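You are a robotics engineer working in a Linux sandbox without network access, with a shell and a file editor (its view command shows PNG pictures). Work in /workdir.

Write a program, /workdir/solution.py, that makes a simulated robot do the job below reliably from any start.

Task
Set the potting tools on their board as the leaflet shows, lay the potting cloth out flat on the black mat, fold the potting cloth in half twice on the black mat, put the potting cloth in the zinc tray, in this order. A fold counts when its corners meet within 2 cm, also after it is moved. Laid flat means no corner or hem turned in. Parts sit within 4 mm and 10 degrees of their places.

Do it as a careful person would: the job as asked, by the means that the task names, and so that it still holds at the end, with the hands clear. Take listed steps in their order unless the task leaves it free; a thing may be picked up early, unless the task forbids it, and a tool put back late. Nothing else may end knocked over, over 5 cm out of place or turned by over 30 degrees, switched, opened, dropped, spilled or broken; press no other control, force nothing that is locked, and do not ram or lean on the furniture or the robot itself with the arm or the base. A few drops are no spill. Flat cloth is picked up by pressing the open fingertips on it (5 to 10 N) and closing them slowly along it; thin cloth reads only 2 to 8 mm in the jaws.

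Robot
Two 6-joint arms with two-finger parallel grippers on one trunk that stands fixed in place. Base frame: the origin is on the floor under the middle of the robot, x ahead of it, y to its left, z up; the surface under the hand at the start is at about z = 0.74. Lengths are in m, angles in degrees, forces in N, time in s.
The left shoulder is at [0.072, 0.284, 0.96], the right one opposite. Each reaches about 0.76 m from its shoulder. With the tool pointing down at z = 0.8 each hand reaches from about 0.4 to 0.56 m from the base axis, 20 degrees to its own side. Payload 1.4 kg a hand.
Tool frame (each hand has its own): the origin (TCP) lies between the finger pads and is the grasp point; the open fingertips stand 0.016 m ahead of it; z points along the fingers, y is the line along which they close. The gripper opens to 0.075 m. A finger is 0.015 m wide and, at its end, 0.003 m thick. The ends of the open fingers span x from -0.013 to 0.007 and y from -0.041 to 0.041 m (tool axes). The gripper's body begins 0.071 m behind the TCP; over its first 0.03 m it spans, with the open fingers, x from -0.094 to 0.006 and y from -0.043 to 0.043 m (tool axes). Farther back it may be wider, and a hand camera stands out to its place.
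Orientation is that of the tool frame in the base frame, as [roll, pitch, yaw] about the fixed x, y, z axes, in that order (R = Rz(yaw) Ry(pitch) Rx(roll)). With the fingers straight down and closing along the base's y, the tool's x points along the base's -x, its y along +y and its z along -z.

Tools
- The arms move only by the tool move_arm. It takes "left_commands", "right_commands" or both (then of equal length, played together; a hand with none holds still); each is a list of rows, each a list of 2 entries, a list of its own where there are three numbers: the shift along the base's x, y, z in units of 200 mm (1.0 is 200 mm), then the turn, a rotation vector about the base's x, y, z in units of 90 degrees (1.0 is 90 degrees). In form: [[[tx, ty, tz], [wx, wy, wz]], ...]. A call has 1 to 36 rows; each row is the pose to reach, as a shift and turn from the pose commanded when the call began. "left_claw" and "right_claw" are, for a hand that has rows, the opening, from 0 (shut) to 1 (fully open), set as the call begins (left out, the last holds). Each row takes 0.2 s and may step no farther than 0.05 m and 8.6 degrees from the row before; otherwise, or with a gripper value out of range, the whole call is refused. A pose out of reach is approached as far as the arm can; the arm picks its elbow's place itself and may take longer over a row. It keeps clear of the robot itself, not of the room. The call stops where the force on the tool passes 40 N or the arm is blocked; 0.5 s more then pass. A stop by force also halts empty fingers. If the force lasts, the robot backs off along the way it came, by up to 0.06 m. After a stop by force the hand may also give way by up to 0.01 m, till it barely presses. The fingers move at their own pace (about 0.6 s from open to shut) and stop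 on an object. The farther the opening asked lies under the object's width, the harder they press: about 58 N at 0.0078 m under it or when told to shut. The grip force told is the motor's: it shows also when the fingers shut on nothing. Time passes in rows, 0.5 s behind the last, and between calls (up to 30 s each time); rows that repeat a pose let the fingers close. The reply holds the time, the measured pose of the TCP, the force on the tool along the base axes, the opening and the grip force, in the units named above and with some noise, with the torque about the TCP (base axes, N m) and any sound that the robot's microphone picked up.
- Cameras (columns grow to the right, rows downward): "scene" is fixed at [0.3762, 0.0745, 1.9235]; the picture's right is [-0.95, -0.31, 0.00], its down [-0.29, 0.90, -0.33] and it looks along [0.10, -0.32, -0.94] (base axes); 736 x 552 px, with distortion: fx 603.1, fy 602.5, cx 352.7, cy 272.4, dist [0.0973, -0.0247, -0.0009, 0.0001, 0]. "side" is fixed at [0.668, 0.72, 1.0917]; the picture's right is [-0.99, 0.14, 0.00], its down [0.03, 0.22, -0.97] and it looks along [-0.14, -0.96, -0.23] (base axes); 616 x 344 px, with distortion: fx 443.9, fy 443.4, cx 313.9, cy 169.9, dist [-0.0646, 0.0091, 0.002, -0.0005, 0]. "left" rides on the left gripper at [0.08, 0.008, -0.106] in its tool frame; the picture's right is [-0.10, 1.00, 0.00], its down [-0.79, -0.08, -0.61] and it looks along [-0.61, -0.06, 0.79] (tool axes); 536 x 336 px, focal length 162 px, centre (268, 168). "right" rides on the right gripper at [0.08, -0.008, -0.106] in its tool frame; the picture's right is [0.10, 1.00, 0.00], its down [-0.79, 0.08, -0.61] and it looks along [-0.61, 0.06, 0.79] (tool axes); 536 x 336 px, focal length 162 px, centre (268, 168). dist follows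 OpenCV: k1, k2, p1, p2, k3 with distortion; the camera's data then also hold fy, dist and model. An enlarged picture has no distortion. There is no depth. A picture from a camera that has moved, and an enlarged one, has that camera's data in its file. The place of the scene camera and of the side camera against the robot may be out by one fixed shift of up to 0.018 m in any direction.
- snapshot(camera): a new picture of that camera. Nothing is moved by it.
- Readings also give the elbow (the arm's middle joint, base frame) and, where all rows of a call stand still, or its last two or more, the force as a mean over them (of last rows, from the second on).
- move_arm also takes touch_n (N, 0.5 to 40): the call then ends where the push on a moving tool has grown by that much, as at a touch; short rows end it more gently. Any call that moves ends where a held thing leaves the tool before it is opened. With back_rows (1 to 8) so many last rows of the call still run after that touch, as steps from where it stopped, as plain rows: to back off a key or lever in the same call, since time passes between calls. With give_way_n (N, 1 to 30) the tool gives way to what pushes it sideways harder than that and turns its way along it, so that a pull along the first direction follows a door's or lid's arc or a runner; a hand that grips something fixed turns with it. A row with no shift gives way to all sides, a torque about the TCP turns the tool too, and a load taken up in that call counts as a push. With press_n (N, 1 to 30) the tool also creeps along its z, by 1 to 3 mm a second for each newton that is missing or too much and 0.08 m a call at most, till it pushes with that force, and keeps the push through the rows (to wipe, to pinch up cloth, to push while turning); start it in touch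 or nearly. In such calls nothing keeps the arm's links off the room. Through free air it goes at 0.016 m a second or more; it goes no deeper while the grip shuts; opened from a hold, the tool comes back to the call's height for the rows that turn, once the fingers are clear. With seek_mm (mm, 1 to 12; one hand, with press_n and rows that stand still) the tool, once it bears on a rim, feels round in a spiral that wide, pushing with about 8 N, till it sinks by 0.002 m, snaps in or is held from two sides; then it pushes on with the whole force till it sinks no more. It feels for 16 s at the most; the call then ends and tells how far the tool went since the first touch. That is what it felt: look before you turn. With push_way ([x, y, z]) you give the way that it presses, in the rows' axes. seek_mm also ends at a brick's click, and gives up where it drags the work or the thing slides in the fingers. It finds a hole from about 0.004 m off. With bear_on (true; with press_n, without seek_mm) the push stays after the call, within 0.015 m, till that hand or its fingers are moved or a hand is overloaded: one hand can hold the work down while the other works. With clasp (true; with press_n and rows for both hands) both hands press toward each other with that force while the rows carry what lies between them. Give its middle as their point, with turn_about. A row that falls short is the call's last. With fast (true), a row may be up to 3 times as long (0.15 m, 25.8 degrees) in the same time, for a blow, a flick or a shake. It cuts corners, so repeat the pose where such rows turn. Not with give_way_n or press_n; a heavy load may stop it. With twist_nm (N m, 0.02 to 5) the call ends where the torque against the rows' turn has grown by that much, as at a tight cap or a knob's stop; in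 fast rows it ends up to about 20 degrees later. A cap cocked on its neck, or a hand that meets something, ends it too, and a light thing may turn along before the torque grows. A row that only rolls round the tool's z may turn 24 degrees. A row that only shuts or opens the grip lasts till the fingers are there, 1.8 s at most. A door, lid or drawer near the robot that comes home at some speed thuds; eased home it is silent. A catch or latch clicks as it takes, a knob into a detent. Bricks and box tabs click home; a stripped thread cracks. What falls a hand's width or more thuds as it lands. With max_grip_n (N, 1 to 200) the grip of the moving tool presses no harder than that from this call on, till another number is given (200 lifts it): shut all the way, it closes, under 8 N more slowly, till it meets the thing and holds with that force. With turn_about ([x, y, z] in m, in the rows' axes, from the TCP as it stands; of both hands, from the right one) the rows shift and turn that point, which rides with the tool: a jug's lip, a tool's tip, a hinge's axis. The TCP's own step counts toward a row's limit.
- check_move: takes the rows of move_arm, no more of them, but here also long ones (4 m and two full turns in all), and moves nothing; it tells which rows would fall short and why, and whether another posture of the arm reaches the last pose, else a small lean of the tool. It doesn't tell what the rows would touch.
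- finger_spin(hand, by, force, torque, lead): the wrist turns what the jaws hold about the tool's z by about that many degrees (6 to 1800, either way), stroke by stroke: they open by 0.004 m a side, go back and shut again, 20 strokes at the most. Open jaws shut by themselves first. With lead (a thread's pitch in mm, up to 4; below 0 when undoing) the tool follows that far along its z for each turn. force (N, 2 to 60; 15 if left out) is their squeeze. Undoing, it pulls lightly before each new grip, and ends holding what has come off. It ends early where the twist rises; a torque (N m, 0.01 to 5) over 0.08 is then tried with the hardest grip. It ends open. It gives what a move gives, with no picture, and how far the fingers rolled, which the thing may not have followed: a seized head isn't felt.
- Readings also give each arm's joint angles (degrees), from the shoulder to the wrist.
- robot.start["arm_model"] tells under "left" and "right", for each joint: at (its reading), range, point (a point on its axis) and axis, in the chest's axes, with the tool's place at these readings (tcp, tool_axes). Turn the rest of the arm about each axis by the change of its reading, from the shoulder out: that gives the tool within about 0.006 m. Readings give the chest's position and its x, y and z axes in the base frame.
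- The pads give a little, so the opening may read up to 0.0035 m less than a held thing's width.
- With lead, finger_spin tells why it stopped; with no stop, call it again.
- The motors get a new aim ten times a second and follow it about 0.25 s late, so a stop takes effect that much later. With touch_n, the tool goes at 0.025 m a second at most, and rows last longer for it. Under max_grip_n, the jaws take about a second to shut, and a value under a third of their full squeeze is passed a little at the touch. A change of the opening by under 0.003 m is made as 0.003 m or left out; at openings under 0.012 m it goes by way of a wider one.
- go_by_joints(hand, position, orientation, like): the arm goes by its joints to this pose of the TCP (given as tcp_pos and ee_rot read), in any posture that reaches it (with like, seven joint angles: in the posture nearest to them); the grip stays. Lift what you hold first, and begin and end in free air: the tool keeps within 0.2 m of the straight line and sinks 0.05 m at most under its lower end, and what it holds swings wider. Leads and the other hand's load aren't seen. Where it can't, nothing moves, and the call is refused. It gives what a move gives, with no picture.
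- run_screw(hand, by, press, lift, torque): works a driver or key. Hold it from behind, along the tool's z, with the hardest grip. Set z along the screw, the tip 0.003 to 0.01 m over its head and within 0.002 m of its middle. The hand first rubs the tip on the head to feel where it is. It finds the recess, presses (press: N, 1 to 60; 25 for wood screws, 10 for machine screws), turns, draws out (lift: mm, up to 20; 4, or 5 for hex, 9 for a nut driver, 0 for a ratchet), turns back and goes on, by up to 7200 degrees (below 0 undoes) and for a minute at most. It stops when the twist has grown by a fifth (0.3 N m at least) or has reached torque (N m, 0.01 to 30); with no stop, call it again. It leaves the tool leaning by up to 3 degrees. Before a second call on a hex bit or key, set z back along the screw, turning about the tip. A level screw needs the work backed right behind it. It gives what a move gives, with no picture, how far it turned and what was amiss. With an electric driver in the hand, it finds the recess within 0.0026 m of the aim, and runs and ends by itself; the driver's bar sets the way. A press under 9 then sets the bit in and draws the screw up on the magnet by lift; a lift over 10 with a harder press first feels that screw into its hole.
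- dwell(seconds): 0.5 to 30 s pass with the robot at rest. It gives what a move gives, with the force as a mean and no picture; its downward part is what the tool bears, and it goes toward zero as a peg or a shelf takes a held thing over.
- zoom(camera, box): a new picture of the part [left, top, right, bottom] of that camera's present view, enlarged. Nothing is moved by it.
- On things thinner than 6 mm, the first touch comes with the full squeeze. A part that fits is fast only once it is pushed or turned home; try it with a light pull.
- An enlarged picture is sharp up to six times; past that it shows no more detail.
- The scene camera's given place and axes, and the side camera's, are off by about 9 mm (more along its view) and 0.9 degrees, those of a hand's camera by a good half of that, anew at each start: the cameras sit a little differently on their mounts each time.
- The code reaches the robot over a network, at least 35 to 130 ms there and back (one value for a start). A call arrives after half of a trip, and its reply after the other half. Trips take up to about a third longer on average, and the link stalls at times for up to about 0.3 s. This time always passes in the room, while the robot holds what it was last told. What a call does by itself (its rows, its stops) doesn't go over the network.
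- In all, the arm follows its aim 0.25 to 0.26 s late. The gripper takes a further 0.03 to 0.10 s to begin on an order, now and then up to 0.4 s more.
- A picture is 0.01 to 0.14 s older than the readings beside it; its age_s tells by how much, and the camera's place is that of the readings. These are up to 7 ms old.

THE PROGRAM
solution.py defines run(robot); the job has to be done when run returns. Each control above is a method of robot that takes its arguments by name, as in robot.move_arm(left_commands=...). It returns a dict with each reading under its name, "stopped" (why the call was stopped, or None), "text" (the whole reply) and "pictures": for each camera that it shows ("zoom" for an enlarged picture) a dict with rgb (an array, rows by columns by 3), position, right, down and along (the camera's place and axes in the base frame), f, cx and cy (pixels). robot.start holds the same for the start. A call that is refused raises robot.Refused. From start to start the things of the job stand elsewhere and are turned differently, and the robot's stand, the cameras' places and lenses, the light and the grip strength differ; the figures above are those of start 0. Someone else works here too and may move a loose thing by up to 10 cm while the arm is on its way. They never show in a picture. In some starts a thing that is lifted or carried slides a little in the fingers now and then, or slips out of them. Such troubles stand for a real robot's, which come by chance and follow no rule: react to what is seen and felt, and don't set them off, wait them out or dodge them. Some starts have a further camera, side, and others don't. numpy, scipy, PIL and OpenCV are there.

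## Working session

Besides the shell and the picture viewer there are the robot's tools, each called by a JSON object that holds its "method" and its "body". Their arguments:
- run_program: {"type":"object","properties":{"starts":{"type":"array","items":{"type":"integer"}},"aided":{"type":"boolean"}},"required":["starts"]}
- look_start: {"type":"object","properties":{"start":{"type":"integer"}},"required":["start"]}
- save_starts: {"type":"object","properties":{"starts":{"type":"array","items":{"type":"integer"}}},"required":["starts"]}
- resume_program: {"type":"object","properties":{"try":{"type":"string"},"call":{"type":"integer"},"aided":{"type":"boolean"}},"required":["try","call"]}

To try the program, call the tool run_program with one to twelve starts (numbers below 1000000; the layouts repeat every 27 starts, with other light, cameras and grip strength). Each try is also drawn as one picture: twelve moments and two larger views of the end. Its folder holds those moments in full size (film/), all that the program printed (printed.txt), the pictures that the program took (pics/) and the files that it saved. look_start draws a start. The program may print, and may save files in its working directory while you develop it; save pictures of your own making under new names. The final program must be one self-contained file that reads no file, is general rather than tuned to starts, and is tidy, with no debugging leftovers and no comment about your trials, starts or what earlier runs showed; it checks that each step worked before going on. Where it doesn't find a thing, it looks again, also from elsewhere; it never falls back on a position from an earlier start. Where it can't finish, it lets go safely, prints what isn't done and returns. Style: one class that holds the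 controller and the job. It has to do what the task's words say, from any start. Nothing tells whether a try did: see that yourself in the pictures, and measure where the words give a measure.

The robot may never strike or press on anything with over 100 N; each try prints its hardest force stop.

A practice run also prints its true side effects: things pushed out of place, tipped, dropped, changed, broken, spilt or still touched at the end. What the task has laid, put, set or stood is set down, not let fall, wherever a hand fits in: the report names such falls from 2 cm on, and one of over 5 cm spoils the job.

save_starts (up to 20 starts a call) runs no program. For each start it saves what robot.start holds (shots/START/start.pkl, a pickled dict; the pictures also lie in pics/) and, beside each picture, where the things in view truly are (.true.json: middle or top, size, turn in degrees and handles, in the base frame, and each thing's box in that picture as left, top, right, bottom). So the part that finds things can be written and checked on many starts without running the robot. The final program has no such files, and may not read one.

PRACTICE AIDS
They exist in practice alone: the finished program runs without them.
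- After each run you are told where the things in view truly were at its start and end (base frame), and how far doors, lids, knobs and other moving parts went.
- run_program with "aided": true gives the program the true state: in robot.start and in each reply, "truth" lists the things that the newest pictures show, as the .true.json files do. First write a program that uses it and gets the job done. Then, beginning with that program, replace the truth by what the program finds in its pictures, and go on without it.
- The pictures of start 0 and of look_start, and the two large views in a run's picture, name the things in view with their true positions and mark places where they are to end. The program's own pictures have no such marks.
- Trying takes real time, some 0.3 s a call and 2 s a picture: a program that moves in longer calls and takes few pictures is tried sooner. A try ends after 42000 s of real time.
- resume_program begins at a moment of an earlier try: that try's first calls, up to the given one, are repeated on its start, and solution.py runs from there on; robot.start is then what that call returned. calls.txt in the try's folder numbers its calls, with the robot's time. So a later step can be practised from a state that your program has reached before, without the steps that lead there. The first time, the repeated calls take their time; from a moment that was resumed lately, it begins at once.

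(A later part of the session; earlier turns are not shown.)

```bash
cd /workdir && cat src/p_cloth.py
```

```text
    # ------------------------------------------------------------ handling the cloth

    def zoom_on(self, name, points):
        """An enlarged picture that holds these points."""
        if name in HANDS:
            whole = NS(T=self.where(name) @ true_mount(name, self.errors[name]), **HAND_LENS)
        else:
            whole = moved_camera(self.scene, self.scene_pose)
        pixels, size = project(whole, points).reshape(-1, 2), 2 * whole.c + 1 if name in HANDS else whole.rgb.shape[1::-1]
        return self.picture(name, [*np.clip(pixels.min(0), 0, np.subtract(size, 30)), *np.clip(pixels.max(0), 30, size)])

    def look_at_cloth(self, name="scene", near=None, half=0.36):
        """The cloth as a camera shows it round the mat or round a place, or None."""
        grid = lift_to(plan_points(self.mat[:2, 3] if near is None else near, half), MAT_Z + 0.002)
        cam = self.zoom_on(name, grid[::len(grid) - 1, ::len(grid) - 1].reshape(-1, 3))
        hidden = cam.covered.astype(np.uint8)
        paint_hull(hidden, cam, apply(self.board, box_corners([0, 0, -0.01], [*BOARD_HALF + 0.003, 0.011])))
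        for part in [s for parts in self.item_solids().values() for s in parts]:
            paint_hull(hidden, cam, apply(part.T, box_corners([0, 0, 0], part.half + part.radius * np.array([1, 1, 0]))))
        pixels = project(cam, grid)
        tones, unknown = sample(cam.tones, pixels), (sample(hidden, pixels) > 0) | ~in_view(cam, pixels)
        unknown[[0, -1]] = unknown[:, [0, -1]] = True
        unknown |= apply(inverse(self.table_frame()), grid)[..., 0] < -MAT_HALF[0] - 0.012
        on_mat = (np.abs(apply(inverse(self.mat), grid)[..., :2]) < MAT_HALF).all(2)
        bare = on_mat & ~unknown & (tones[..., 0] - tones[..., 1] < 0.13)
        if bare.sum() > 2000:
            tones[..., :2] -= np.median(tones[bare], 0)[:2] - 0.02
        view = cloth_view(grid[0, 0, :2], tones, unknown, near)
        if view: view.rgb = sample(cam.rgb, pixels); view.tones = tones; view.unk = unknown  # DEV
        return view

    def pinch_options(self, hand, point, along, gap, play=0.2, moves=(), height=MAT_Z):
        """Tool poses that set both fingertips on the mat, closing about along a heading, and can go on by these moves; and their costs."""
        options = [(off, hand_axes(along + off + side, lean)) for off in np.unique([-play, 0, play])
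                   for side in (-math.pi / 2, math.pi / 2) for lean in np.radians(np.arange(-28, 41, 4))]
        T = tip_poses(np.array([R for _, R in options]), lift_to(point, height))
        slack, room = self.pose_quality(hand, T, gap, skip=("table", OTHER[hand]))
        for move in [pose(p=0.05 * UP), *moves]:
            slack = np.minimum(slack, self.angles_for(hand, move @ T)[1])
        return T, (3 * np.abs([off for off, _ in options]) + 4 * (1 + T[:, 2, 2]) + 4 * np.maximum(0.25 - slack, 0)
                   + 60 * np.maximum(0.025 - room, 0) + 50 * ((slack < 0.03) | (room < 0.006)))

    def pinch_pose(self, hand, point, along, gap, play=0.2):
        T, cost = self.pinch_options(hand, point, along, gap, play)
        return T[cost.argmin()], float(cost.min())

    def pinch_pair(self, points, along, gap):
        """Poses for both hands to pinch at their points side by side, and their cost."""
        (A, a), (B, b) = (self.pinch_options(h, points[h], along, gap, 0.0) for h in HANDS)
        i, k = np.nonzero(a[:, None] + b < 50)
        if not len(i):
            return None, math.inf
        cost = a[i] + b[k] + 2 * crowding(self.arms_apart({"left": A[i], "right": B[k]}, gap))
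        return {"left": A[i[cost.argmin()]], "right": B[k[cost.argmin()]]}, float(cost.min())

    def work_jaws(self, hands, gap, rows=1, **options):
        """Sets the opening while the arms keep their aim."""
        call = {}
        for h in hands:
            call[h + "_commands"], call[h + "_claw"] = [[[0, 0, 0], [0, 0, 0]]] * rows, min(1.0, gap / FULL_GAP)
        self.reading = self.robot.move_arm(**call, **options)
        for h in hands:
            self.aim_lost[h] = bool(self.aim_lost[h] or self.reading["stopped"] or "press_n" in options)

    def push(self, hands, force):
        """Options of a move that keep the fingertips pressed straight down."""
        return {"press_n": force, "push_way": unit(sum(unit(give(h, self.motor_angles(h))[1]) for h in hands)).tolist()}

    def touch_down(self, poses, gap, force, within=0.01):
        """Sets the open fingertips of one or both hands on the cloth, this near their places along the closing line, and presses."""
        aims = dict(poses)
        for _ in range(3):
            self.follow({h: [shifted(T, 0.014 * UP)] for h, T in aims.items()}, 0.03)
            for h, T in aims.items():
                self.settle(h, shifted(T, 0.014 * UP), 0.0015, 2)
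            self.follow({h: [shifted(T, 0.001 * UP)] for h, T in aims.items()}, 0.008, free=False, still=1)
            misses = {h: (self.tip(h) - apply(poses[h], FINGERTIP)) * [1, 1, 0] for h in aims}
            aims = {h: shifted(T, -0.7 * misses[h]) for h, T in aims.items() if abs(misses[h] @ T[:3, 1]) > within}
            if not aims:
                break
            log('   again', {h: np.round(misses[h] * 1e3, 1) for h in aims})  # DEV
        self.trail = [{h: self.tip(h) for h in poses}]  # DEV
        angles = {h: self.angles_for(h, shifted(self.where(h), np.clip(T[2, 3] - 0.001 - self.where(h)[2, 3], -0.004, 0) * UP))[0] for h, T in poses.items()}
        self.play({h: [q + force * give(h, q)[0]] for h, q in angles.items()})
        self.work_jaws(poses, gap, 2, **self.push(poses, force))
        self.trail.append({h: self.tip(h) for h in poses})  # DEV

    def pinch(self, poses, gap, lift=0.025, within=0.01):
        """Presses the open fingertips on the cloth and shuts them slowly; tells whether they hold cloth."""
        self.touch_down(poses, gap, 7, within)
        for grip in (6, 25):
            self.work_jaws(poses, 0, max_grip_n=grip, **self.push(poses, 7))
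        self.trail.append({h: self.tip(h) for h in poses})  # DEV
        self.follow({h: [shifted(self.where(h), lift * UP)] for h in poses}, 0.015)
        for h, T in poses.items(): log('   pinch', h, 'lean', round(np.degrees(np.arccos(-T[2, 2]))), self.gap(h), np.round((np.array([t[h] for t in self.trail]) - apply(T, FINGERTIP)) * 1e3).astype(int).tolist())  # DEV
        return all(map(self.holds_cloth, poses))

    def stroke(self, hand, T, by, gap, swing=0.0):
        """Presses the fingertips on the cloth and draws it along the mat, turning it as well."""
        self.travel(hand, shifted(T, 0.05 * UP), gap, still=0)
        self.touch_down({hand: T}, gap, 3)
        start, by, count = self.where(hand), lift_to(by, 0.0), math.ceil(max(norm(by) / 0.01 + 0.4, abs(swing) / 0.07))
        parts = np.arange(1, count + 1) / count
        path = tip_poses(np.array([turn(s * swing * UP) @ start[:3, :3] for s in parts]), self.tip(hand) + np.outer(parts, by + STROKE_LAG * unit(by)))
        self.aim[hand] = self.motor_angles(hand)
        self.play({hand: list(self.angles_for(hand, path)[0])}, **self.push([hand], 3))
        self.trail.append({hand: self.tip(hand)})  # DEV
        self.follow({hand: [shifted(self.where(hand), 0.05 * UP)]}, 0.02, still=0)
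        log('   stroke', hand, np.round(by * 1e3), round(np.degrees(swing)), np.round((np.array([t[hand] for t in self.trail]) - apply(T, FINGERTIP)) * 1e3).astype(int).tolist())  # DEV

    def holds_cloth(self, hand):
        return 0.001 < self.gap(hand) < 0.03

    def cloth_shift(self, hand, view, point):
        """How far the cloth round a point lies from where a view showed it, as a hand's camera sees it; None if it is not that cloth."""
        near = self.look_at_cloth(hand, point, 0.06)
        if near is None:
            return None
        known = (near.unknown == 0).astype(np.float32)
        wider = plan_sample(view, view.red, plan_points(point, 0.075))
        scores = np.nan_to_num(cv2.matchTemplate(wider, near.red, cv2.TM_CCOEFF_NORMED, mask=known), posinf=0, neginf=0)
        scores = cv2.resize(scores, None, fx=4, fy=4, interpolation=cv2.INTER_CUBIC)
        shift = 0.015 - ((np.array(cv2.minMaxLoc(scores)[3]) + 0.5) / 4 - 0.5) * PLAN_STEP
        log('   shift', hand, np.round(shift * 1e3, 1), '%.2f' % scores.max(), 'known %.2f' % known.mean()); dev_near(self, near, view, point)  # DEV
        return shift if scores.max() > 0.6 and np.abs(shift).max() < 0.013 else None

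    def let_go(self, hands, gap=0.04):
        self.work_jaws(hands, gap)
        self.follow({h: [shifted(self.where(h), 0.07 * UP)] for h in hands}, 0.025, still=0)

    def stretch(self, longest):
        """Draws the hands apart until the cloth between them is taut; gives the length that it has between them."""
        poses = {h: self.where(h) for h in HANDS}
        span = self.tip("left") - self.tip("right")
        wanted = reached = norm(span)
        while wanted < longest and wanted - reached < 0.02 and all(map(self.holds_cloth, HANDS)):
            wanted += 0.03
            self.follow({h: [shifted(poses[h], SIDE[h] * unit(span) * (wanted - norm(span)) / 2)] for h in HANDS}, 0.02, free=False)
            reached = norm(self.tip("left") - self.tip("right"))
        log('   stretch %.3f -> %.3f %.3f' % (norm(span), wanted, reached), self.gap('left'), self.gap('right'))  # DEV
        return reached - 0.6 * (wanted - reached)

    # ------------------------------------------------------------ laying the cloth down

    def ground_costs(self):
        """A map of how unfit each place round the mat is for the cloth, and one of the room that a hand has there."""
        grid = box_grid(self.mat[:2, 3], (0.6, 0.6), 0.01, MAT_Z + 0.008)
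        parts = self.furniture()
        tall = [s for group in self.item_solids().values() for s in group if s.half[2] > 0.015]

        def away(solids, z=0.0):
            return np.min([distance_to(s, grid + z * UP) for s in solids] + [np.ones(len(grid))], 0)

        def within(distance, margin):
            return np.clip(1 - distance / margin, 0, 1)

        off_mat, tray = distance_to(solid(self.mat, (*MAT_HALF, 0.1)), grid), [solid(self.tray, (*TRAY_HALF, TRAY_RIM))]
        platform = away([solid(pose(p=PLATFORM[0]), PLATFORM[1] + [0, 0, 0.1])])
        front = apply(inverse(self.table_frame()), grid)[:, 0] + MAT_HALF[0] + 0.012
        cost = (np.clip(off_mat / 0.015 + 0.5, 0, 1) + 8 * np.maximum(off_mat, 0) + 6 * within(away(tray), 0.015)
                + 15 * within(away(parts["board"]), 0.02) + 15 * within(away(tall), 0.06) + 6 * within(platform, 0.02)
                + 6 * within(away(parts["leaflet"], 0.03), 0.02) + 4 * within(front, 0.01))
        room = np.min([away(tray + parts["board"]), away(tall) - 0.03, platform - 0.02, front + 0.01], 0)
        return NS(origin=grid[0, :2], cost=cost.reshape(121, 121), room=room.reshape(121, 121))

    def lay_options(self, hands, span, outline, drag):
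        """Places to lay the cloth, best first. The hands end a span apart; outline(s) is the cloth's half width s behind them."""
        ground = self.ground_costs()

        behind, widths = np.array(outline).T
        s = np.linspace(behind[0], behind[-1], 13)
        shape = np.array([(-b, w * k) for b, w in zip(s, np.interp(s, behind, widths)) for k in np.linspace(-1, 1, 13)])
        trail = shape[-13:] - [drag, 0]
        middles = box_grid(self.mat[:2, 3], (0.15, 0.15), 0.01)[:, :2]
        options = []
        for way in heading(self.mat[:, 0]) + np.radians(np.arange(0, 360, 10)):
            m = direction(way)
            axes, fronts = np.array([m, across(m)]), middles + m * behind[-1] / 2
            common = (map_value(ground, ground.cost, fronts[:, None] + shape @ axes).mean(1)
                      + 0.04 * map_value(ground, ground.cost, fronts[:, None] + trail @ axes).mean(1)
                      + 0.1 * np.linalg.norm(middles - self.mat[:2, 3], axis=1))
            for side in (1, -1) if len(hands) == 2 else (0,):
                if side * m[0] < -0.2:
                    continue
                cost, ends = common + 0.1 * (1 - side * m[0]) * abs(side), {}
                for h in hands:
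                    ends[h] = fronts + side * SIDE[h] * across(m) * span / 2
                    last, first = (np.linalg.norm(p - SHOULDER[h][:2], axis=1) for p in (ends[h], ends[h] - m * behind[-1]))
                    cost = cost + (4 * np.maximum(last - 0.63, 0) + 20 * np.maximum(last - 0.68, 0) + 6 * np.maximum(0.2 - last, 0)
                                   + 3 * np.maximum(first - 0.63, 0) + 20 * np.maximum(first - 0.72, 0) + 6 * np.maximum(0.19 - first, 0)
                                   + 12 * np.maximum(0.03 - map_value(ground, ground.room, ends[h]), 0))
                k = cost.argmin()
                options.append(NS(cost=float(cost[k]), way=m, side=side, ends={h: ends[h][k] for h in hands}))
        return sorted(options, key=lambda o: o.cost)

    def lay_route(self, end, way, length, drag, ground=MAT_Z):
        """Where a hand goes to trail hanging cloth of this length onto the ground and to end at a place."""
        steps = [(-length - drag - 0.015, length + 0.035), (-length - drag, length - 0.02), (-length + 0.02, length - 0.04),
                 (-0.025, 0.025), (0.0, 0.005)]
        return [np.r_[end + s * way, ground + z] for s, z in steps]

    def lay_down(self, options, length, grips):
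        """Takes the hanging cloth to the first place that the arms can serve and lays it there; gives that place."""
        starts = {h: self.where(h) for h in grips}
        for option, drag in [(o, d) for o in options[:4] for d in (0.07, 0.035, 0.0)] + [(o, 0.0) for o in options[4:12]]:
            routes = {h: self.lay_route(option.ends[h], option.way, length, drag) for h in grips}
            if any(distance_to(solid(pose(p=PLATFORM[0]), PLATFORM[1] + [0, 0, 1]), r[0]) < 0.025 for r in routes.values()):
                continue
            axes = {h: [turn([0, 0, heading(-option.way) - grips[h].inward]) @ grips[h].axes] * 5 for h in grips}
            plans, cost = self.plan_routes(starts, routes, axes)
            if cost < 50:
                log('   lay', 'way %.0f' % np.degrees(heading(option.way)), 'cost %.2f %.1f' % (option.cost, cost), 'drag', drag, 'len %.2f' % length, list(option.ends.values()))  # DEV
                self.follow(plans, 0.03, free=False)
                return option
        return None

    # ------------------------------------------------------------ spreading the cloth

    def choose_grips(self, view, trailing, rng, noise):
        """The two points of the outline that are most worth holding, each with its hand."""
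        def worth(c):
            out = c.tip - view.middle
            return (c.own + 0.25 * np.clip((2.0 - c.angle) / 0.5, 0, 1) + 1.5 * norm(out) + rng.normal(0, noise)
                    + (0.3 * np.clip(unit(out) @ trailing, -0.5, 0.5) if trailing is not None else 0))

        rated = [(worth(c), c) for c in view.corners]
        pairs = []
        for (worth_a, a), (worth_b, b) in itertools.permutations(rated, 2):
            span = a.tip - b.tip
            length = norm(span)
            score = worth_a + worth_b - 8 * max(0.2 - length, 0) - 0.35 * (1 - span[1] / length)
            if view.share > 0.35:
                score += 0.6 * (0.28 < length < 0.41 and hem_between(view, a, b)) - 1.2 * (length > 0.42)
            if span[1] > -0.3 * length and length > 0.1:
                pairs.append((score, {"left": a, "right": b}))
        best = None
        for score, pair in sorted(pairs, key=lambda p: -p[0])[:10]:
            if best is not None and score < best[0]:
                break
            grips = {h: self.corner_grip(h, view, pair[h], pair[OTHER[h]].tip) for h in HANDS}
            score -= sum(0.15 * g.effort + 8 * max(g.cost - 0.04, 0) for g in grips.values())
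            if max(g.effort for g in grips.values()) < 50 and (best is None or score > best[0]):
                if self.arms_apart({h: grips[h].pose[None] for h in HANDS}, PINCH_GAP).min() > 0.025:
                    best = (score, grips)

    def corner_grip(self, hand, view, corner, toward):
        """A pinch at a corner that closes along the hem leading toward another place."""
        other = unit(toward - corner.tip)
        along = max(corner.sides, key=lambda s: s @ other) if corner.angle > 1.1 else unit(sum(corner.sides))
        best = None
        for k, way in enumerate([along, unit(sum(corner.sides)), across(along)]):
            grip = grip_by_corner(view, corner, heading(way), PINCH_GAP, 0.0 if corner.own > 0.5 and k != 1 else 0.5)
            grip.pose, grip.effort = self.pinch_pose(hand, grip.point, grip.along, PINCH_GAP)
            grip.effort += 1.5 * k
            best = grip if best is None or grip.effort < best.effort else best
            if best.effort < 1.5:
                break
        best.corner, best.toward, best.axes = corner, toward, best.pose[:3, :3]
        return best

    def take_corner(self, hand, grip):
        """Looks at a corner once more and pinches it; gives the grip that holds, or None."""
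        for attempt in range(3):
            view = self.look_at_cloth("scene", grip.corner.tip, 0.12)
            seen = [c for c in (view.corners if view else []) if norm(c.tip - grip.corner.tip) < 0.045]
            if not seen:
                self.travel(hand, shifted(grip.pose, 0.1 * UP), PINCH_GAP)
                view = self.look_at_cloth(hand, grip.corner.tip, 0.1)
                seen = [c for c in (view.corners if view else []) if norm(c.tip - grip.corner.tip) < 0.045]
                log('   hand cam', hand, len(seen))  # DEV
            if seen:
                corner = min(seen, key=lambda c: norm(c.tip - grip.corner.tip) - 0.015 * c.own)
                again = self.corner_grip(hand, view, corner, grip.toward)
                log('   moved', hand, np.round((again.point - grip.point) * 1e3), 'own %.1f' % corner.own)  # DEV
                grip = again if again.effort < 50 else grip
            inside = unit(sum(grip.corner.sides))
            T = shifted(grip.pose, np.r_[0.006 * attempt * inside, 0])
            self.travel(hand, shifted(T, 0.07 * UP), PINCH_GAP + 0.005 * attempt, still=0)
            if self.pinch({hand: T}, PINCH_GAP + 0.005 * attempt):
                return grip
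            self.let_go([hand], PINCH_GAP)
        return None

    def single_grip(self, view, rng):
        """A pinch for one hand at some place of the outline that it can reach."""
        marks = [NS(tip=p, sides=(unit(view.middle - p),) * 2, angle=0.0, own=0.0) for p in view.outline[rng.integers(len(view.outline), size=6)]]
        grips = [(h, self.corner_grip(h, view, c, view.middle)) for c in view.corners + marks for h in HANDS]
        hand, grip = min(grips, key=lambda g: 0.15 * g[1].effort - g[1].corner.own + rng.normal(0, 0.4))
        return {hand: grip} if grip.effort < 50 else None

    def lay_from_one_hand(self, hand, grip):
        """Draws the cloth over the mat with the one hand that holds it."""
        grip.inward = heading(self.mat[:2, 3] - self.tip(hand)[:2])
        self.carry({hand: [np.r_[(self.tip(hand)[:2] + self.mat[:2, 3]) / 2, max(self.tip(hand)[2], MAT_Z + 0.25)]]})
        return self.lay_down(self.lay_options([hand], 0.0, [(0.0, 0.03), (0.34, 0.14)], 0.07), 0.36, {hand: grip})

    def lay_from_both_hands(self, view, held):
        """Lifts the cloth, draws it taut and lays it down, if it can with the side that lay up still up."""
        span, middle = held["left"].point - held["right"].point, (held["left"].point + held["right"].point) / 2
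        body = (view.middle - middle) @ across(unit(span))
        width = norm(self.tip("left") - self.tip("right"))
        first = self.lay_options(HANDS, 0.28, [(-0.01, 0.185), (0.35, 0.185)], 0.07)[0]
        line = first.ends["left"] - first.ends["right"]
        over = (first.ends["left"] + first.ends["right"]) / 2 - 0.18 * first.way
        up = {h: np.r_[self.tip(h)[:2] + 0.3 * (view.middle - middle), MAT_Z + 0.16] for h in HANDS}
        high = {h: np.r_[over + SIDE[h] * unit(line) * max(width, min(width + 0.04, 0.2)) / 2, MAT_Z + 0.41] for h in HANDS}
        swing = turn([0, 0, wrap(heading(line) - heading(span))])
        if not self.carry({h: [up[h], high[h]] for h in HANDS}, {h: [held[h].axes, swing @ held[h].axes] for h in HANDS}):
            log('   NO LIFT')  # DEV
            return None
        width = self.stretch(0.47)
        if not all(map(self.holds_cloth, HANDS)):
            return None
        dev_hang(self)  # DEV
        length = float(np.interp(width, [0.15, 0.25, 0.33, 0.40], [0.42, 0.355, 0.35, 0.27]))
        outline = [(-0.012, max(width / 2 + 0.04, 0.15)), (length, np.interp(width, [0.32, 0.38], [0.185, 0.02]))]
        options = sorted(self.lay_options(HANDS, width, outline, 0.07), key=lambda o: o.cost + 0.6 * (o.side * body < -0.05))
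        log('   flip', round(body, 3), options[0].side)  # DEV
        for side in (options[0].side, -options[0].side):
            for h in HANDS:
                held[h].inward = heading(span) + side * math.pi / 2
            laid = self.lay_down([o for o in options if o.side == side], length, held)
            if laid:
                return laid
        return None

    def put_down(self, gap=0.04):
        """Brings whatever cloth the hands still hold down to the mat, and lets go."""
        hands = [h for h in HANDS if self.gap(h) < 0.03 and np.abs(self.motor_angles(h) - PARKED).max() > 0.1]
        for _ in range(3):
            high = [h for h in hands if self.holds_cloth(h) and self.tip(h)[2] > MAT_Z + 0.03]
            if high:
                inward = self.mat[:2, 3] - np.mean([self.tip(h)[:2] for h in high], 0)
                log('   put down', high)  # DEV
                any(self.carry({h: [np.r_[self.tip(h)[:2] + s * inward, MAT_Z + 0.015]] for h in high}, free=False) for s in (0.7, 1.0, 0.3, 0.0))
        if hands:
            self.let_go(hands, gap)

    def spread_once(self, view, grips):
        """Takes the cloth by two corners, or by one, and lays it down anew; gives the way that its free side trails."""
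        held = {}
        for hand in sorted(grips, key=lambda h: -grips[h].corner.own):
            grip = self.take_corner(hand, grips[hand])
            if grip is not None:
                held[hand] = grip
                if len(held) == 1:
                    self.carry({hand: [self.tip(hand) + np.r_[0.02 * unit(grip.toward - grip.point), 0]]}, still=0)
        laid = self.lay_from_both_hands(view, held) if len(held) == 2 else None
        holding = [h for h in held if self.holds_cloth(h)]
        if len(holding) == 1 and (self.tip(holding[0])[2] > MAT_Z + 0.08 or view.share < 0.5 or len(grips) == 1):
            self.work_jaws([OTHER[holding[0]]], PINCH_GAP)
            self.park([OTHER[holding[0]]])
            laid = self.lay_from_one_hand(holding[0], held[holding[0]])
        self.put_down()
        return laid and -laid.way

    # ------------------------------------------------------------ smoothing the cloth

    def cloth_in_sight(self):
        """The cloth as the scene camera shows it with the arms out of the way, wherever it lies on the table; or None."""
        self.park()
        self.track_furniture(self.picture("scene"))
        for middle in (None, *apply(self.table_frame(), [[0, 0.4, 0], [0, -0.4, 0]])[:, :2]):
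            view = self.look_at_cloth("scene", middle)
            if view is not None and view.share > 0.08:
                return view
        return None

    def best_square(self, corners):
        """The corners of the nearest good place on the mat for the outspread cloth."""
        ground, middle = self.ground_costs(), corners.mean(0)
        yaw = heading(sum(direction(heading(c - middle) - k * math.pi / 2) for k, c in enumerate(corners)))
        middles, options = box_grid(self.mat[:2, 3], (0.08, 0.08), 0.008)[:, :2], []
        for swing in np.radians(np.arange(-44, 45, 4)):
            cost = (8 * self.footprint_costs(ground, middles, direction(yaw + swing + math.pi / 4), (CLOTH_SIDE / 2 + 0.01,) * 2)
                    + np.linalg.norm(middles - middle, axis=1) + 0.2 * abs(swing) + 4 * np.maximum(middles[:, 0] - 0.5, 0))
            options.append((cost.min(), middles[cost.argmin()], yaw + swing))
        _, middle, yaw = min(options, key=lambda o: o[0])
        return np.array([middle + CLOTH_SIDE / math.sqrt(2) * direction(yaw + k * math.pi / 2) for k in range(4)])

    def draw_cloth(self, point, by, swing=0.0, gap=STROKE_GAP, height=MAT_Z):
        """Strokes the cloth from a point by a shift and a turn, with the hand that is best for it; tells whether one could."""
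        options, moves = [], [flat_pose(*point + s * by, 0.0, s * swing) @ pose(p=-lift_to(point, 0.0)) for s in (0.5, 1.0)]
        for hand, off in itertools.product(HANDS, (0.0, 0.4, -0.4, 0.8, -0.8, 1.2, -1.2)):
            T, cost = self.pinch_options(hand, point, heading(point - SHOULDER[hand][:2]) + math.pi / 2 + off, gap, 0.0, moves, height)
            _, room = self.pose_quality(hand, np.array(moves) @ T[cost.argmin()], gap, ("table", OTHER[hand]))
            options.append((cost.min() + 0.1 * abs(off) + norm(point - SHOULDER[hand][:2]) + 50 * (room.min() < 0.006), hand, T[cost.argmin()]))
        cost, hand, T = min(options, key=lambda o: o[0])
        if cost < 50:
            self.stroke(hand, T, by, gap, swing)
        return cost < 50

    def smooth(self, view):
        """Strokes the cloth outward at its corners until it lies square on the mat; gives the last view and whether it does."""
        worn, least = np.zeros(4), []
        for _ in range(14):
            state = squareness(view)
            goal = self.best_square(state.corners)
            order = np.argsort([heading(turn(-heading(self.mat[:, 0]) * UP)[:2, :2] @ (c - state.middle)) for c in state.corners])
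            astray = np.linalg.norm(goal - state.corners, axis=1).max()
            dev_smooth(self, view, state, astray)  # DEV
            least.append(min(least[-1:] + [max(state.flaw, 0.4 * astray)]))
            if least[-1] < FLAT_FLAW and max(state.flaw, 0.4 * astray) < FLAT_FLAW:
                return view, True
            if view.share < 0.8 or (len(least) > 5 and least[-1] > least[-6] - 0.002):
                break
            out = np.array([unit(c - goal.mean(0)) for c in goal])
            hidden = np.maximum(state.missing, np.maximum(state.notches, np.roll(state.notches, 1)))
            short = np.maximum(state.short, 0)
            need = (np.roll(hidden, 2) + 0.5 * hidden + 0.4 * np.maximum(state.slack, 0) + 0.3 * (short + np.roll(short, 1))
                    + 0.5 * ((goal - state.corners) * out).sum(1))
            for k in np.argsort(-(need + 0.01) * 0.45 ** worn[np.argsort(order)]):
                by = goal[k] - state.corners[k] + out[k] * min(0.008 + 1.5 * hidden[k - 2], 0.05)
                outward = float(np.clip(by @ out[k], 0.016, 0.08))
                by = outward * out[k] + np.clip(by @ across(out[k]), -outward, outward) * across(out[k])
                point = state.corners[k] - out[k] * (0.036 + state.missing[k])
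                if self.draw_cloth(point, by):
                    worn = 0.7 * worn + (order == k)
                    break
            view = self.cloth_in_sight()
            if view is None:
                break
        return view, view is not None and squareness(view).flaw < 1.4 * FLAT_FLAW

    def lay_flat(self):
        """Lays the cloth out until it lies flat on the mat; gives the view of it, or None."""
        rng, trailing, failed, self.heap = np.random.default_rng(int(self.reading["clock"])), None, 0, []
        for _ in range(14):
            view = self.cloth_in_sight()
            if view is not None and view.share > 0.85 and squareness(view).flaw < 0.07:
                view, flat = self.smooth(view)
                if flat:
                    return view
            if view is None:
                continue
            grips = (failed < 3 and self.choose_grips(view, trailing, rng, 0.05 + 0.15 * failed)) or self.single_grip(view, rng)
            dev_round(self, view, grips)  # DEV
            trailing = self.spread_once(view, grips) if grips else None
            failed = (failed + 1) % 4 if trailing is None else 0
        return None
```

```bash
cd /workdir && ls runs | tr '\n' ' '; echo; for d in runs/03[2-5]_*; do echo "== $d"; grep -n -B3 -A4 -E "left the tool|LOST" $d/dev.txt | cut -c1-170 | head -40; done 2>/dev/null | head -150
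```

```text
003_start0 004_start0 005_start1 006_start1 006_start23 007_start1 008_start1 008_start6 008_start8 009_start28 010_start1 011_start1 012_start1 013_start1 014_start1 014_start13 014_start16 014_start26 015_start1 016_start1 017_start1 018_start1 019_start1 020_start1 021_start1 022_start1 022_start11 022_start13 022_start16 022_start17 022_start2 022_start20 022_start23 022_start26 022_start5 023_start1 024_start2 025_start2 026_start2 027_start2 028_start2 029_start2 030_start1 031_start1 031_start16 031_start9 032_start16 033_start1 033_start12 033_start14 033_start15 033_start3 033_start4 033_start7 033_start9 034_start12 034_start9 035_start1 035_start22 035_start7 035_start9 036_start0 037_start1 038_start9 039_start1 040_start1 041_start1 042_start1 043_start1 
== runs/032_start16
== runs/033_start1
== runs/033_start12
== runs/033_start14
== runs/033_start15
== runs/033_start3
487-   seek white fork 0.50 0.51 err [186 941  -4] -177 tilt 0
488-MOVE yellow rake right relay cost 5.7 lean 16 h 0.801 to [ 0.3  -0.18] t 682
489-   look right 0.79 0.80 [-4.  -4.7 -2.9] err [-5 -7 -2] 1 tilt 0
490:   [stop] 614 stopped in row 2 (right hand): the held thing left the tool; the comma
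491-   grip right 0.0 [[-0.4, -0.9, -1.1], [0.3, -0.2, -0.0]]
492-   board share 0.92 [-0.  0.]
493-   tray score 1.98 [0. 0.]
494-   seek yellow rake 0.80 0.78 err [-1 -1  6] -1 tilt 45
== runs/033_start4
== runs/033_start7
212-MOVE red spade right relay cost 6.2 lean -0 h 0.800 to [0.36 0.01] t 667
213-   look right 0.80 0.81 [-5.2 -2.4 -0.9] err [-2  1  0] 1 tilt 0
214-   grip right 0.0172 [[1.2, -0.0, -1.7], [0.1, 0.0, 0.0]]
215:   [stop] 447 stopped in row 17 (right hand): the held thing left the tool; the comm
216:   LOST 0.0
217-   board share 0.97 [0.1 0.1]
218-   tray score 1.97 [0. 0.]
219-   seek red spade 0.83 0.81 err [-3  6 -1] 1 tilt 0
220-MOVE red spade left seat cost 4.2 lean -8 h 0.882 to [0.63 0.37] t 695
== runs/033_start9
== runs/034_start12
== runs/034_start9
== runs/035_start1
== runs/035_start22
359-   look left 0.95 0.89 [-3.  -5.7  0.1] err [-3  3  0] 0 tilt 0
360-   floor 3.2 of 10.5 [-1.3, 0.2, 7.4]
361-   grip left 0.0173 [[0.8, 0.4, -0.8], [-0.1, -0.1, -0.1]]
362:   [stop] 483 stopped in row 17 (left hand): the held thing left the tool; the comma
363:   LOST 0.0
364-===== red spade False TRUE [  4.3 -85.1 -14.8] -24 tilt 90
365-   board share 0.95 [ 0.1 -0.1]
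366-   tray score 1.97 [0. 0.]
367-   stay squeeze bottle 0.86 [3. 2. 0.] 0 err [-2  4  1] 0 tilt 0
== runs/035_start7
65-   grip left 0.0408 [[0.4, 0.3, -1.5], [-0.3, 0.1, -0.1]]
66-   in hand 0.86 0.79 [[-1.5, 0.4, -0.8], [-0.0, -1.2, -0.0]] err [-11   8   3] 3 tilt 2
67-   seat 0.88 404 [0.2 0.3 0.2 0.5 4.8 1. ] sd [0.4 0.6 0.9]
68:   [stop] 149 stopped in row 1 (left hand): the held thing left the tool; the comman
69-   above [[0.1, -0.7, -1.0], [0.2, 0.1, -0.2]]
70-   down [[0.2, 2.4, -3.5], [0.2, -0.0, 0.1]] [-0.6, -0.5, 1.1]
71-   seat 0.90 428 [ 0.3  0.2 -0.3  1.3  4.1  1.7] sd [0.4 0.6 0.9]
72-   sits 0.01 0.01 [[-1.7, 0.3, 0.1], [0.0, 0.0, -0.0]] TRUE [-514.6  733.9 -790.8] 4 tilt 90
--
971-   pinch left lean 0 0.0107 [[2, -1, 3], [1, -1, 1], [1, -1, 1]]
972-   moved right [-3.  7.] own 1.0
973-   pinch right lean 36 0.0023 [[-2, 1, 5], [-2, 2, 2], [1, 6, 2]]
974:   [stop] 1255 stopped in row 4 (left hand): the held thing left the tool; the comman
975-   stretch 0.172 -> 0.172 0.172 0.0 0.0023
976-   lay way 141 cost 0.01 18.0 drag 0.07 len 0.36 [array([0.288, 0.284])]
977-   board share 0.86 [ 0. -0.]
978-   tray score 1.97 [0. 0.]
== runs/035_start9
317-   tray score 1.94 [0. 0.]
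318-ROUND 001_round share 0.45 {'left': '1.0', 'right': '1.0'} open 0.46 tshort [326, 40, 145, 191] z [1, 1, 3, 15] t 884 n 567
319-   moved left [1. 0.] own 1.0
320:   [stop] 577 stopped in row 3 (left hand): the held thing left the tool; the comman
321-   pinch left lean 0 0.0 [[1, -2, 2], [1, -1, 1], [3, -4, 1]]
322-   hand cam left 0
323-   pinch left lean 0 0.0032 [[1, -2, 6], [1, -2, 1], [3, -3, 1]]
324-   moved right [-0.  3.] own 1.0
--
361-   tray score 1.94 [0. 0.]
362-ROUND 004_round share 0.49 {'left': '1.0', 'right': '1.0'} open 0.49 tshort [4, 342, 40, 336] z [1, 3, 8, 1] t 1194 n 736
363-   moved right [-0. -0.] own 1.0
364:   [stop] 747 stopped in row 3 (right hand): the held thing left the tool; the comma
365-   pinch right lean 0 0.0 [[-1, -2, 2], [-1, -2, 1], [-2, -1, 1]]
366-   hand cam right 1
367-   moved right [-2.  2.] own 1.0
368-   pinch right lean 0 0.0029 [[-1, 1, 4], [-2, 0, 1], [-5, 4, 1]]
```

```bash
cd /workdir && cat tr.py dev.py vl.py mock.py t29.py t41.py t51.py; ls shots | tr '\n' ' '; ls shots/6 shots/6/pics runs/043_start1 | head -60
```

```text
import json,pickle,glob,numpy as np
def truth(i):
    T={}
    for f in glob.glob(f'/workdir/shots/{i}/pics/*.true.json'):
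        for t in json.load(open(f))['things']:
            if t['name'] not in T or 'scene' in f: T[t['name']]=t
    return T
def start(i): return pickle.load(open(f'/workdir/shots/{i}/start.pkl','rb'))
import json,glob,sys,os,pickle
from PIL import Image
_src=''.join(open(f).read() for f in sorted(glob.glob('/workdir/src/[a-y]_*.py')));open('/workdir/tmp/_all.py','w').write(_src);exec(compile(_src,'/workdir/tmp/_all.py','exec'))
from tr import *
from tools_m import montage
np.set_printoptions(precision=4,suppress=True,linewidth=160)
def load(png):
    d=json.load(open(png[:-4]+'.json')); d['rgb']=np.array(Image.open(png).convert('RGB')); return camera_of(d)
def save(name,im): Image.fromarray(np.asarray(im).astype(np.uint8)).save(name)
def ortho(cam,T,x0,x1,y0,y1,res):
    xs=np.arange(x0,x1,res)+res/2; ys=np.arange(y1,y0,-res)-res/2
    X,Y=np.meshgrid(xs,ys); return sample(cam.rgb,project(cam,apply(T,np.stack([X,Y,0*X],-1))))

def last(n=1):
    d=sorted(glob.glob('/workdir/runs/*'));k=sorted(set(os.path.basename(x)[:3] for x in d))[-n]
    return [x for x in d if os.path.basename(x).startswith(k)]
def cam_from(d,gain=None):
    c=NS(**d);develop(c,colour_gain(c.rgb) if gain is None else gain)
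    return cover(c,d['covered']) if 'covered' in d else c
def dots(im,px,col=(0,255,255),r=0):
    for u in np.reshape(px,(-1,2)): cv2.circle(im,tuple(np.clip(np.round(u),-9999,9999).astype(int).tolist()),r,col,-1)
def draw_view(rgb,v,truth=None,text=True):
    im=np.ascontiguousarray(rgb[::-1]);H=im.shape[0]
    def px(p): q=(np.asarray(p)[:2]-v.origin)/PLAN_STEP;return int(q[0]),int(H-1-q[1])
    for c in v.corners:
        col=(0,255,0) if c.own>.5 else (255,128,0) if c.own>.1 else (0,128,255)
        for s in c.sides: cv2.line(im,px(c.tip),px(c.tip+.03*s),col,1)
        if text: cv2.putText(im,'%.1f s%.2f %d%d a%d'%(c.own,c.stripes,*c.insets,np.degrees(c.angle)),px(c.tip+[-.05,.006]),0,.42,col if c.own>.1 else (120,220,255),1)
    if truth is not None:
        for k,p in enumerate(truth): cv2.circle(im,px(p),3,(255,0,255),-1)
    return im
# montage of new-format v_ files: vv.py cols size files...
exec(open('dev.py').read())
import sys,pickle
from PIL import Image
def vload(f):
    d=pickle.load(open(f,'rb'));rgb=cv2.imdecode(d['rgb'],1);n=rgb.shape[0]
    unk=np.unpackbits(d['unk'])[:n*n].reshape(n,n)>0
    V=cloth_view(d['origin'],d['tones'].astype(np.float32),unk,d['origin']+n*PLAN_STEP/2)
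    if V is None: V=NS(origin=d['origin'],share=0)
    V.rgb=rgb;V.d=d;V.tones=d['tones'].astype(np.float32);V.off=d['mat'][:2,3]-np.array(d['tmat']['top'][:2]) if d['tmat'] else np.zeros(2)
    V.C=np.array(d['truth']['own_corners']) if d['truth'] else None
    return V
def job(ck):
    d=pickle.load(open(ck,'rb'));j=PottingJob.__new__(PottingJob);vars(j).update(d);j.reading={}
    for h in HANDS:
        T=tool_pose(h,PARKED);j.reading.update({h+'_tcp_pos':T[:3,3].tolist(),h+'_ee_rot':Rotation.from_matrix(T[:3,:3]).as_euler('xyz',degrees=True).tolist(),h+'_finger_gap':.06})
    return j
def log(*a): print(*a)
# kinematic stand-in for the robot: catches crashes and infeasible plans offline
exec(open('/workdir/dev.py').read())
import time
def log(*a):
    if VERB: print(*a)
VERB=True
def dev_hang(j): pass
def dev_end(j): pass
def TT(t,z=None):
    c=t.get('centre',t.get('top'));return flat_pose(c[0],c[1],c[2] if z is None else z,math.radians(t['yaw']))
def layout(i):
    t={}
    for k in (i%27+27,i%27):
        if k<40: t.update(truth(k))
    for f in glob.glob('/workdir/tmp/truth_%d.pkl'%(i%27)): t={**pickle.load(open(f,'rb')),**t}
    return t
class Mock:
    class Refused(Exception): pass
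    def __init__(s,i):
        s.start=start(i);s.cmd={h:read_pose(s.start,h) for h in HANDS};s.gap={h:.075 for h in HANDS};s.clock=0;s.tex=None;s.width=.002;s.maxspan=9;s.calls=0;s.stuck={};s.far=0
    def read(s):
        r={'stopped':None,'clock':s.clock,'text':''};P={h:s.stuck.get(h,s.cmd[h]).copy() for h in HANDS}
        d=apply(P['left'],FINGERTIP)-apply(P['right'],FINGERTIP)
        if max(s.gap.values())<.005 and norm(d)>s.maxspan and P['left'][2,3]>1:
            for h in HANDS: P[h][:3,3]-=SIDE[h]*unit(d)*(norm(d)-s.maxspan)*.25
        for h in HANDS:
            r[h+'_tcp_pos']=P[h][:3,3].tolist();r[h+'_ee_rot']=Rotation.from_matrix(P[h][:3,:3]).as_euler('xyz',degrees=True).tolist();r[h+'_finger_gap']=s.gap[h];r[h+'_ft_force']=[0,0,0];r[h+'_grip_force']=0;r[h+'_joint angles']=[0]*7
        return r
    def move_arm(s,**k):
        s.calls+=1
        for h in HANDS:
            rows=k.get(h+'_commands')
            if rows is None: continue
            assert 1<=len(rows)<=36;A=s.cmd[h];last=A;m=3 if k.get('fast') else 1
            for t,w in rows:
                T=pose(turn(np.array(w)*math.pi/2)@A[:3,:3],A[:3,3]+np.array(t)*.2);S=inverse(last)@T
                assert norm(S[:3,3])<=.05*m and norm(turn_of(S))<=math.radians(8.6)*m,('row too long',norm(S[:3,3]),norm(turn_of(S)));last=T
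                s.far+=solve_arm(h,T)[1]<-.05 and h not in s.stuck
            s.cmd[h]=last;n=len(rows)
            if 'press_n' in k and h not in s.stuck:
                s.stuck[h]=last;s.cmd[h]=shifted(last,(k['press_n']+3)*give(h,solve_arm(h,last)[0])[1])
            elif 'press_n' not in k: s.stuck.pop(h,0)
            if h+'_claw' in k: s.gap[h]=max(s.width,k[h+'_claw']*.075)
        s.clock+=.2*n+.6;return s.read()
    def go_by_joints(s,hand,position,orientation,like=None):
        s.cmd[hand]=pose(Rotation.from_euler('xyz',orientation,degrees=True).as_matrix(),position);s.stuck.pop(hand,0);s.clock+=1;return s.read()
    def dwell(s,seconds): s.clock+=seconds;return s.read()
    def cam(s,name,box=None):
        p=dict(s.start['pictures'][name]);h,w=p['rgb'].shape[:2]
        if name in HANDS:
            T=s.cmd[name]@MOUNT[name];p.update(position=T[:3,3],right=T[:3,0],down=T[:3,1],along=T[:3,2])
        if box is not None:
            assert box[2]>box[0] and box[3]>box[1] and box[0]>=0 and box[1]>=0 and box[2]<=w and box[3]<=h,box
            k=min(736/(box[2]-box[0]),736/(box[3]-box[1]));w,h=int(k*(box[2]-box[0])),int(k*(box[3]-box[1]))
            p.update(f=p['f']*k,fy=p.get('fy',p['f'])*k,cx=(p['cx']-box[0])*k,cy=(p['cy']-box[1])*k,dist=None)
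        c=camera_of(p);P=on_plane(c,np.stack(np.meshgrid(np.arange(w),np.arange(h)),-1),MAT_Z)
        p['rgb']=sample(s.tex,(P[...,:2]-s.org)/.001);return p
    def snapshot(s,camera): return {'pictures':{camera:s.cam(camera)}}
    def zoom(s,camera,box): return {'pictures':{'zoom':s.cam(camera,box)}}
def mock_job(i):
    r=Mock(i);j=PottingJob(r);t=layout(i)
    j.band={h:np.zeros((2,6)) for h in HANDS};j.learn_friction=lambda *a:0;j.calibrated=True;j.scene_pose=j.scene.T;j.gains={k:np.ones(3) for k in j.gains}
    j.park()
    j.mat=TT(t['black mat'],MAT_Z);j.board=TT(t['tool board'],BOARD_Z);j.tray=TT(t['zinc tray'],TRAY_Z)
    return j,t
def board_talls(j):
    return {n:[solid(j.board@pose(p=[x,y,h/2-.01]),(0,0,h/2),r)] for n,x,y,r,h in (('blower',.041,.136,.025,.112),('bottle',-.043,.136,.021,.126),('spool',.041,.066,.019,.05),('tub',-.043,.066,.025,.047))}
def paint(j,rgb=None,mask=None,shift=(0,0),yaw=0):
    r=j.robot;r.org=j.mat[:2,3]-.6;G=lift_to(plan_points(j.mat[:2,3],.6),MAT_Z);tex=np.zeros(G.shape,np.uint8);tex[:]=TABLE_GREEN
    tex[(np.abs(apply(inverse(j.mat),G)[...,:2])<MAT_HALF).all(2)]=(75,73,75)
    if rgb is not None:
        px=(apply(inverse(flat_pose(*(j.mat[:2,3]+shift),0,yaw)),G)[...,:2])/.001+len(rgb)/2
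        m=sample(mask,px)>.5;tex[m]=sample(rgb,px)[m]
    r.tex=tex
def saved_cloth(f):
    rgb=np.array(Image.open(f).convert('RGB'))[::-1].copy();c=NS(rgb=rgb);develop(c,colour_gain(rgb))
    unk=np.zeros((600,600),bool);unk[:,:62]=1
    unk|=cv2.dilate(cv2.morphologyEx(((c.tones[...,0]>.24)&(c.tones[...,2]<4.75)).astype(np.uint8),cv2.MORPH_OPEN,np.ones((25,25),np.uint8)),np.ones((9,9),np.uint8))>0
    return np.clip(c.image,0,255).astype(np.uint8),cloth_view(np.zeros(2),c.tones,unk).mask
exec(open('mock.py').read());exec(open('exp/ilib.py').read())
def setup(i):
    j,t=mock_job(i)
    j.poses={it.name:true_item(it,t) for it in KIT}
    C=np.array(t['potting cloth']['corners'])[:,:2];C=np.vstack([C,np.array(t['potting cloth']['own_corners'])[:,:2]])
    middle,size,angle=cv2.minAreaRect(C.astype(np.float32))
    j.heap=[solid(flat_pose(*middle,MAT_Z,math.radians(angle)),(*np.maximum(np.array(size)/2-inset,0),h),.04) for inset,h in((.04,.04),(.07,.075))]
    grid=box_grid(j.mat[:2,3],(.6,.6),.01,MAT_Z);F=apply(inverse(j.table_frame()),grid)
    bare=(j.floor_under(grid)<MAT_Z)&(F[:,0]>-.235)&(F[:,0]<.27)&(distance_to(j.heap[0],grid)>0)&(distance_to(solid(pose(p=PLATFORM[0]),PLATFORM[1]+[0,0,.2]),grid)>0)
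    j.ground=NS(origin=grid[0,:2],room=ndimage.distance_transform_edt(bare.reshape(121,121))*.01)
    return j,t
if __name__=='__main__':
  for i in map(int,sys.argv[1:]) if len(sys.argv)>1 else range(27):
    try: j,t=setup(i)
    except KeyError as e: print(i,'missing',e);continue
    out=[];t0=time.time()
    for it in KIT:
        o=''
        for k in range(3):
            m=j.plan_move(it,relay_cost=2+2*k)
            if m is None: o+='NONE';break
            o+='%s%.0f/%d '%(m.hand[0].upper() if m.final else m.hand[0],m.cost,round((max((T@inverse(m.grasp))[2,3] for T in m.way)-it.rest-.74)*100));j.poses[it.name]=flat_pose(*m.target[:3,3],heading(m.target[:,0]))
            if m.final: break
        j.poses[it.name]=j.board@it.seat;out.append(o.strip())
    print(i,' | '.join(out),'%.0fs'%(time.time()-t0),flush=True)
def plan_view(j,ways=(),label=''):
    im=np.full((400,620,3),255,np.uint8);px=lambda p:np.round(np.stack([310-np.asarray(p)[...,1]*330,370-np.asarray(p)[...,0]*380],-1)).astype(np.int32)
    def box(s,col):
        h=s.half[:2]+s.radius;cv2.polylines(im,[px(apply(s.T,[[a*h[0],b*h[1],0] for a,b in((1,1),(1,-1),(-1,-1),(-1,1))]))],True,col,1)
    box(solid(j.mat,(*MAT_HALF,0)),(0,0,0))
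    for s in j.solids(('table','wall')): box(s,(200,0,0) if s.half[2]>.02 else (0,0,200))
    for h in HANDS: cv2.circle(im,tuple(px(SHOULDER[h]).tolist()),4,(0,0,0),-1)
    for w in ways:
        for T in w: cv2.line(im,tuple(px(T[:3,3]).tolist()),tuple(px(T[:3,3]-.05*T[:3,0]).tolist()),(0,160,0),1)
    cv2.putText(im,label,(4,16),0,.6,(0,0,0));return im
exec(open('mock.py').read())
VERB=False
for i in (map(int,sys.argv[1:]) if sys.argv[1:] else range(27)):
    t=layout(i)
    if not all(k in t for k in ('zinc tray','black mat')): continue
    j,t=mock_job(i);j.homes={'board':j.board,'tray':j.tray};t0=time.time()
    a=j.intrusion(j.board,BOARD_HALF);p=j.plan_board_aside();o=''
    if p:
        j.board=shifted(j.board,p.by);o='%s by %s cost %.1f lean %.0f'%(p.hand,np.round(p.by*100,1)[:2],p.cost,np.degrees(np.arccos(-p.pose[2,2])))
        if norm(p.by)>STRAY:
            j.poses={it.name:j.board@it.seat for it in KIT};r=j.plan_board_return();o+=' | back %s cost %.1f lean %.0f'%(np.round(r.by*100,1)[:2],r.cost,np.degrees(np.arccos(-r.pose[2,2])))
    b=j.intrusion(j.tray,TRAY_HALF);got=[]
    def dt(by): got.append(by);j.tray=shifted(j.tray,by)
    j.drag_tray=dt;j.clear_tray()
    print(i,'board %.0f -> %.0f'%(a*100,j.intrusion(j.board,BOARD_HALF)*100),o,'|| tray %.0f -> %.0f'%(b*100,j.intrusion(j.tray,TRAY_HALF)*100),[np.round(g*100)[:2].tolist() for g in got],'%.0fs'%(time.time()-t0))
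# cache mock jobs after make-room for all layouts
exec(open('mock.py').read());VERB=False
out={}
for i in range(27):
    try: j,t=mock_job(i)
    except Exception as e: print(i,'ERR',e);continue
    j.homes={'board':j.board,'tray':j.tray};j.poses={}
    for _ in range(2):
        p=j.plan_board_aside()
        if p: j.board=shifted(j.board,p.by)
    j.poses={it.name:j.board@it.seat for it in KIT}
    def dt(by): j.tray=shifted(j.tray,by)
    j.drag_tray=dt;j.clear_tray();del j.drag_tray
    out[i]={k:v for k,v in vars(j).items() if k not in('robot','scene') and not callable(v)}
    print(i,j.mat[:2,3].round(2),round(np.degrees(heading(j.table_frame()[:,0]))),'tray',j.tray[:2,3].round(2),round(np.degrees(heading(j.tray[:,0]))),'intr %.2f %.2f'%(j.intrusion(j.board,BOARD_HALF),j.intrusion(j.tray,TRAY_HALF)))
import pickle;pickle.dump(out,open('tmp/rooms.pkl','wb'))
0 1 10 11 12 13 14 15 16 17 18 19 2 20 21 22 23 24 25 26 27 28 29 3 30 31 32 33 34 35 36 37 38 39 4 5 6 7 8 9 runs/043_start1:
calls.txt
dev.txt
film
film.png
pics
printed.txt
solution.py
v_000_strip.pkl
v_001_strip.pkl
v_002_near.pkl
v_003_near.pkl
v_004_fold2.pkl

shots/6:
pics
start.pkl

shots/6/pics:
000_left.json
000_left.png
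000_left.true.json
000_right.json
000_right.png
000_right.true.json
000_scene.json
000_scene.png
000_scene.true.json
000_side.json
000_side.png
000_side.true.json
```

```bash
cd /workdir && cat > t56.py <<'E'
exec(open('mock.py').read())
ims=[]
for i in (0,27,6,33,8,35,10,37,19):
    t=truth(i);b=t.get('tool board');print(i,[ (k,np.round(t[k].get('centre',t[k].get('top'))[:2],3).tolist(),t[k]['yaw']) for k in ('tool board','black mat','zinc tray') if k in t],len(t))
    im=cv2.resize(np.array(Image.open(f'shots/{i}/pics/000_scene.png').convert('RGB')),None,fx=.72,fy=.72);cv2.putText(im,str(i),(5,25),0,1,(255,255,0),2);ims.append(im)
h=min(x.shape[0] for x in ims);w=min(x.shape[1] for x in ims)
save('tmp/m.png',np.vstack([np.hstack([x[:h,:w] for x in ims[k:k+3]]) for k in (0,3,6)]))
E
python3 t56.py
```

```text
0 [('tool board', [0.71, -0.031], -32.0), ('black mat', [0.379, -0.308], -135.0), ('zinc tray', [0.211, -0.738], -42.0)] 14
27 [('tool board', [0.71, -0.031], -32.0), ('black mat', [0.379, -0.308], -135.0), ('zinc tray', [0.211, -0.738], -42.0)] 14
6 [('tool board', [0.202, 0.525], -40.0), ('black mat', [0.379, 0.308], -45.0)] 13
33 [('tool board', [0.202, 0.525], -40.0), ('black mat', [0.379, 0.308], -45.0)] 13
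8 [('tool board', [0.191, 0.478], -102.0), ('black mat', [0.379, 0.238], -45.0)] 13
35 [('tool board', [0.191, 0.478], -102.0), ('black mat', [0.379, 0.238], -45.0)] 13
10 [('tool board', [0.452, 0.5], 11.0), ('zinc tray', [0.473, -0.13], -175.0)] 13
37 [('tool board', [0.452, 0.5], 11.0), ('zinc tray', [0.473, -0.13], -175.0)] 13
19 [('tool board', [0.506, 0.334], -40.0), ('black mat', [0.486, 0.05], -90.0)] 13
```

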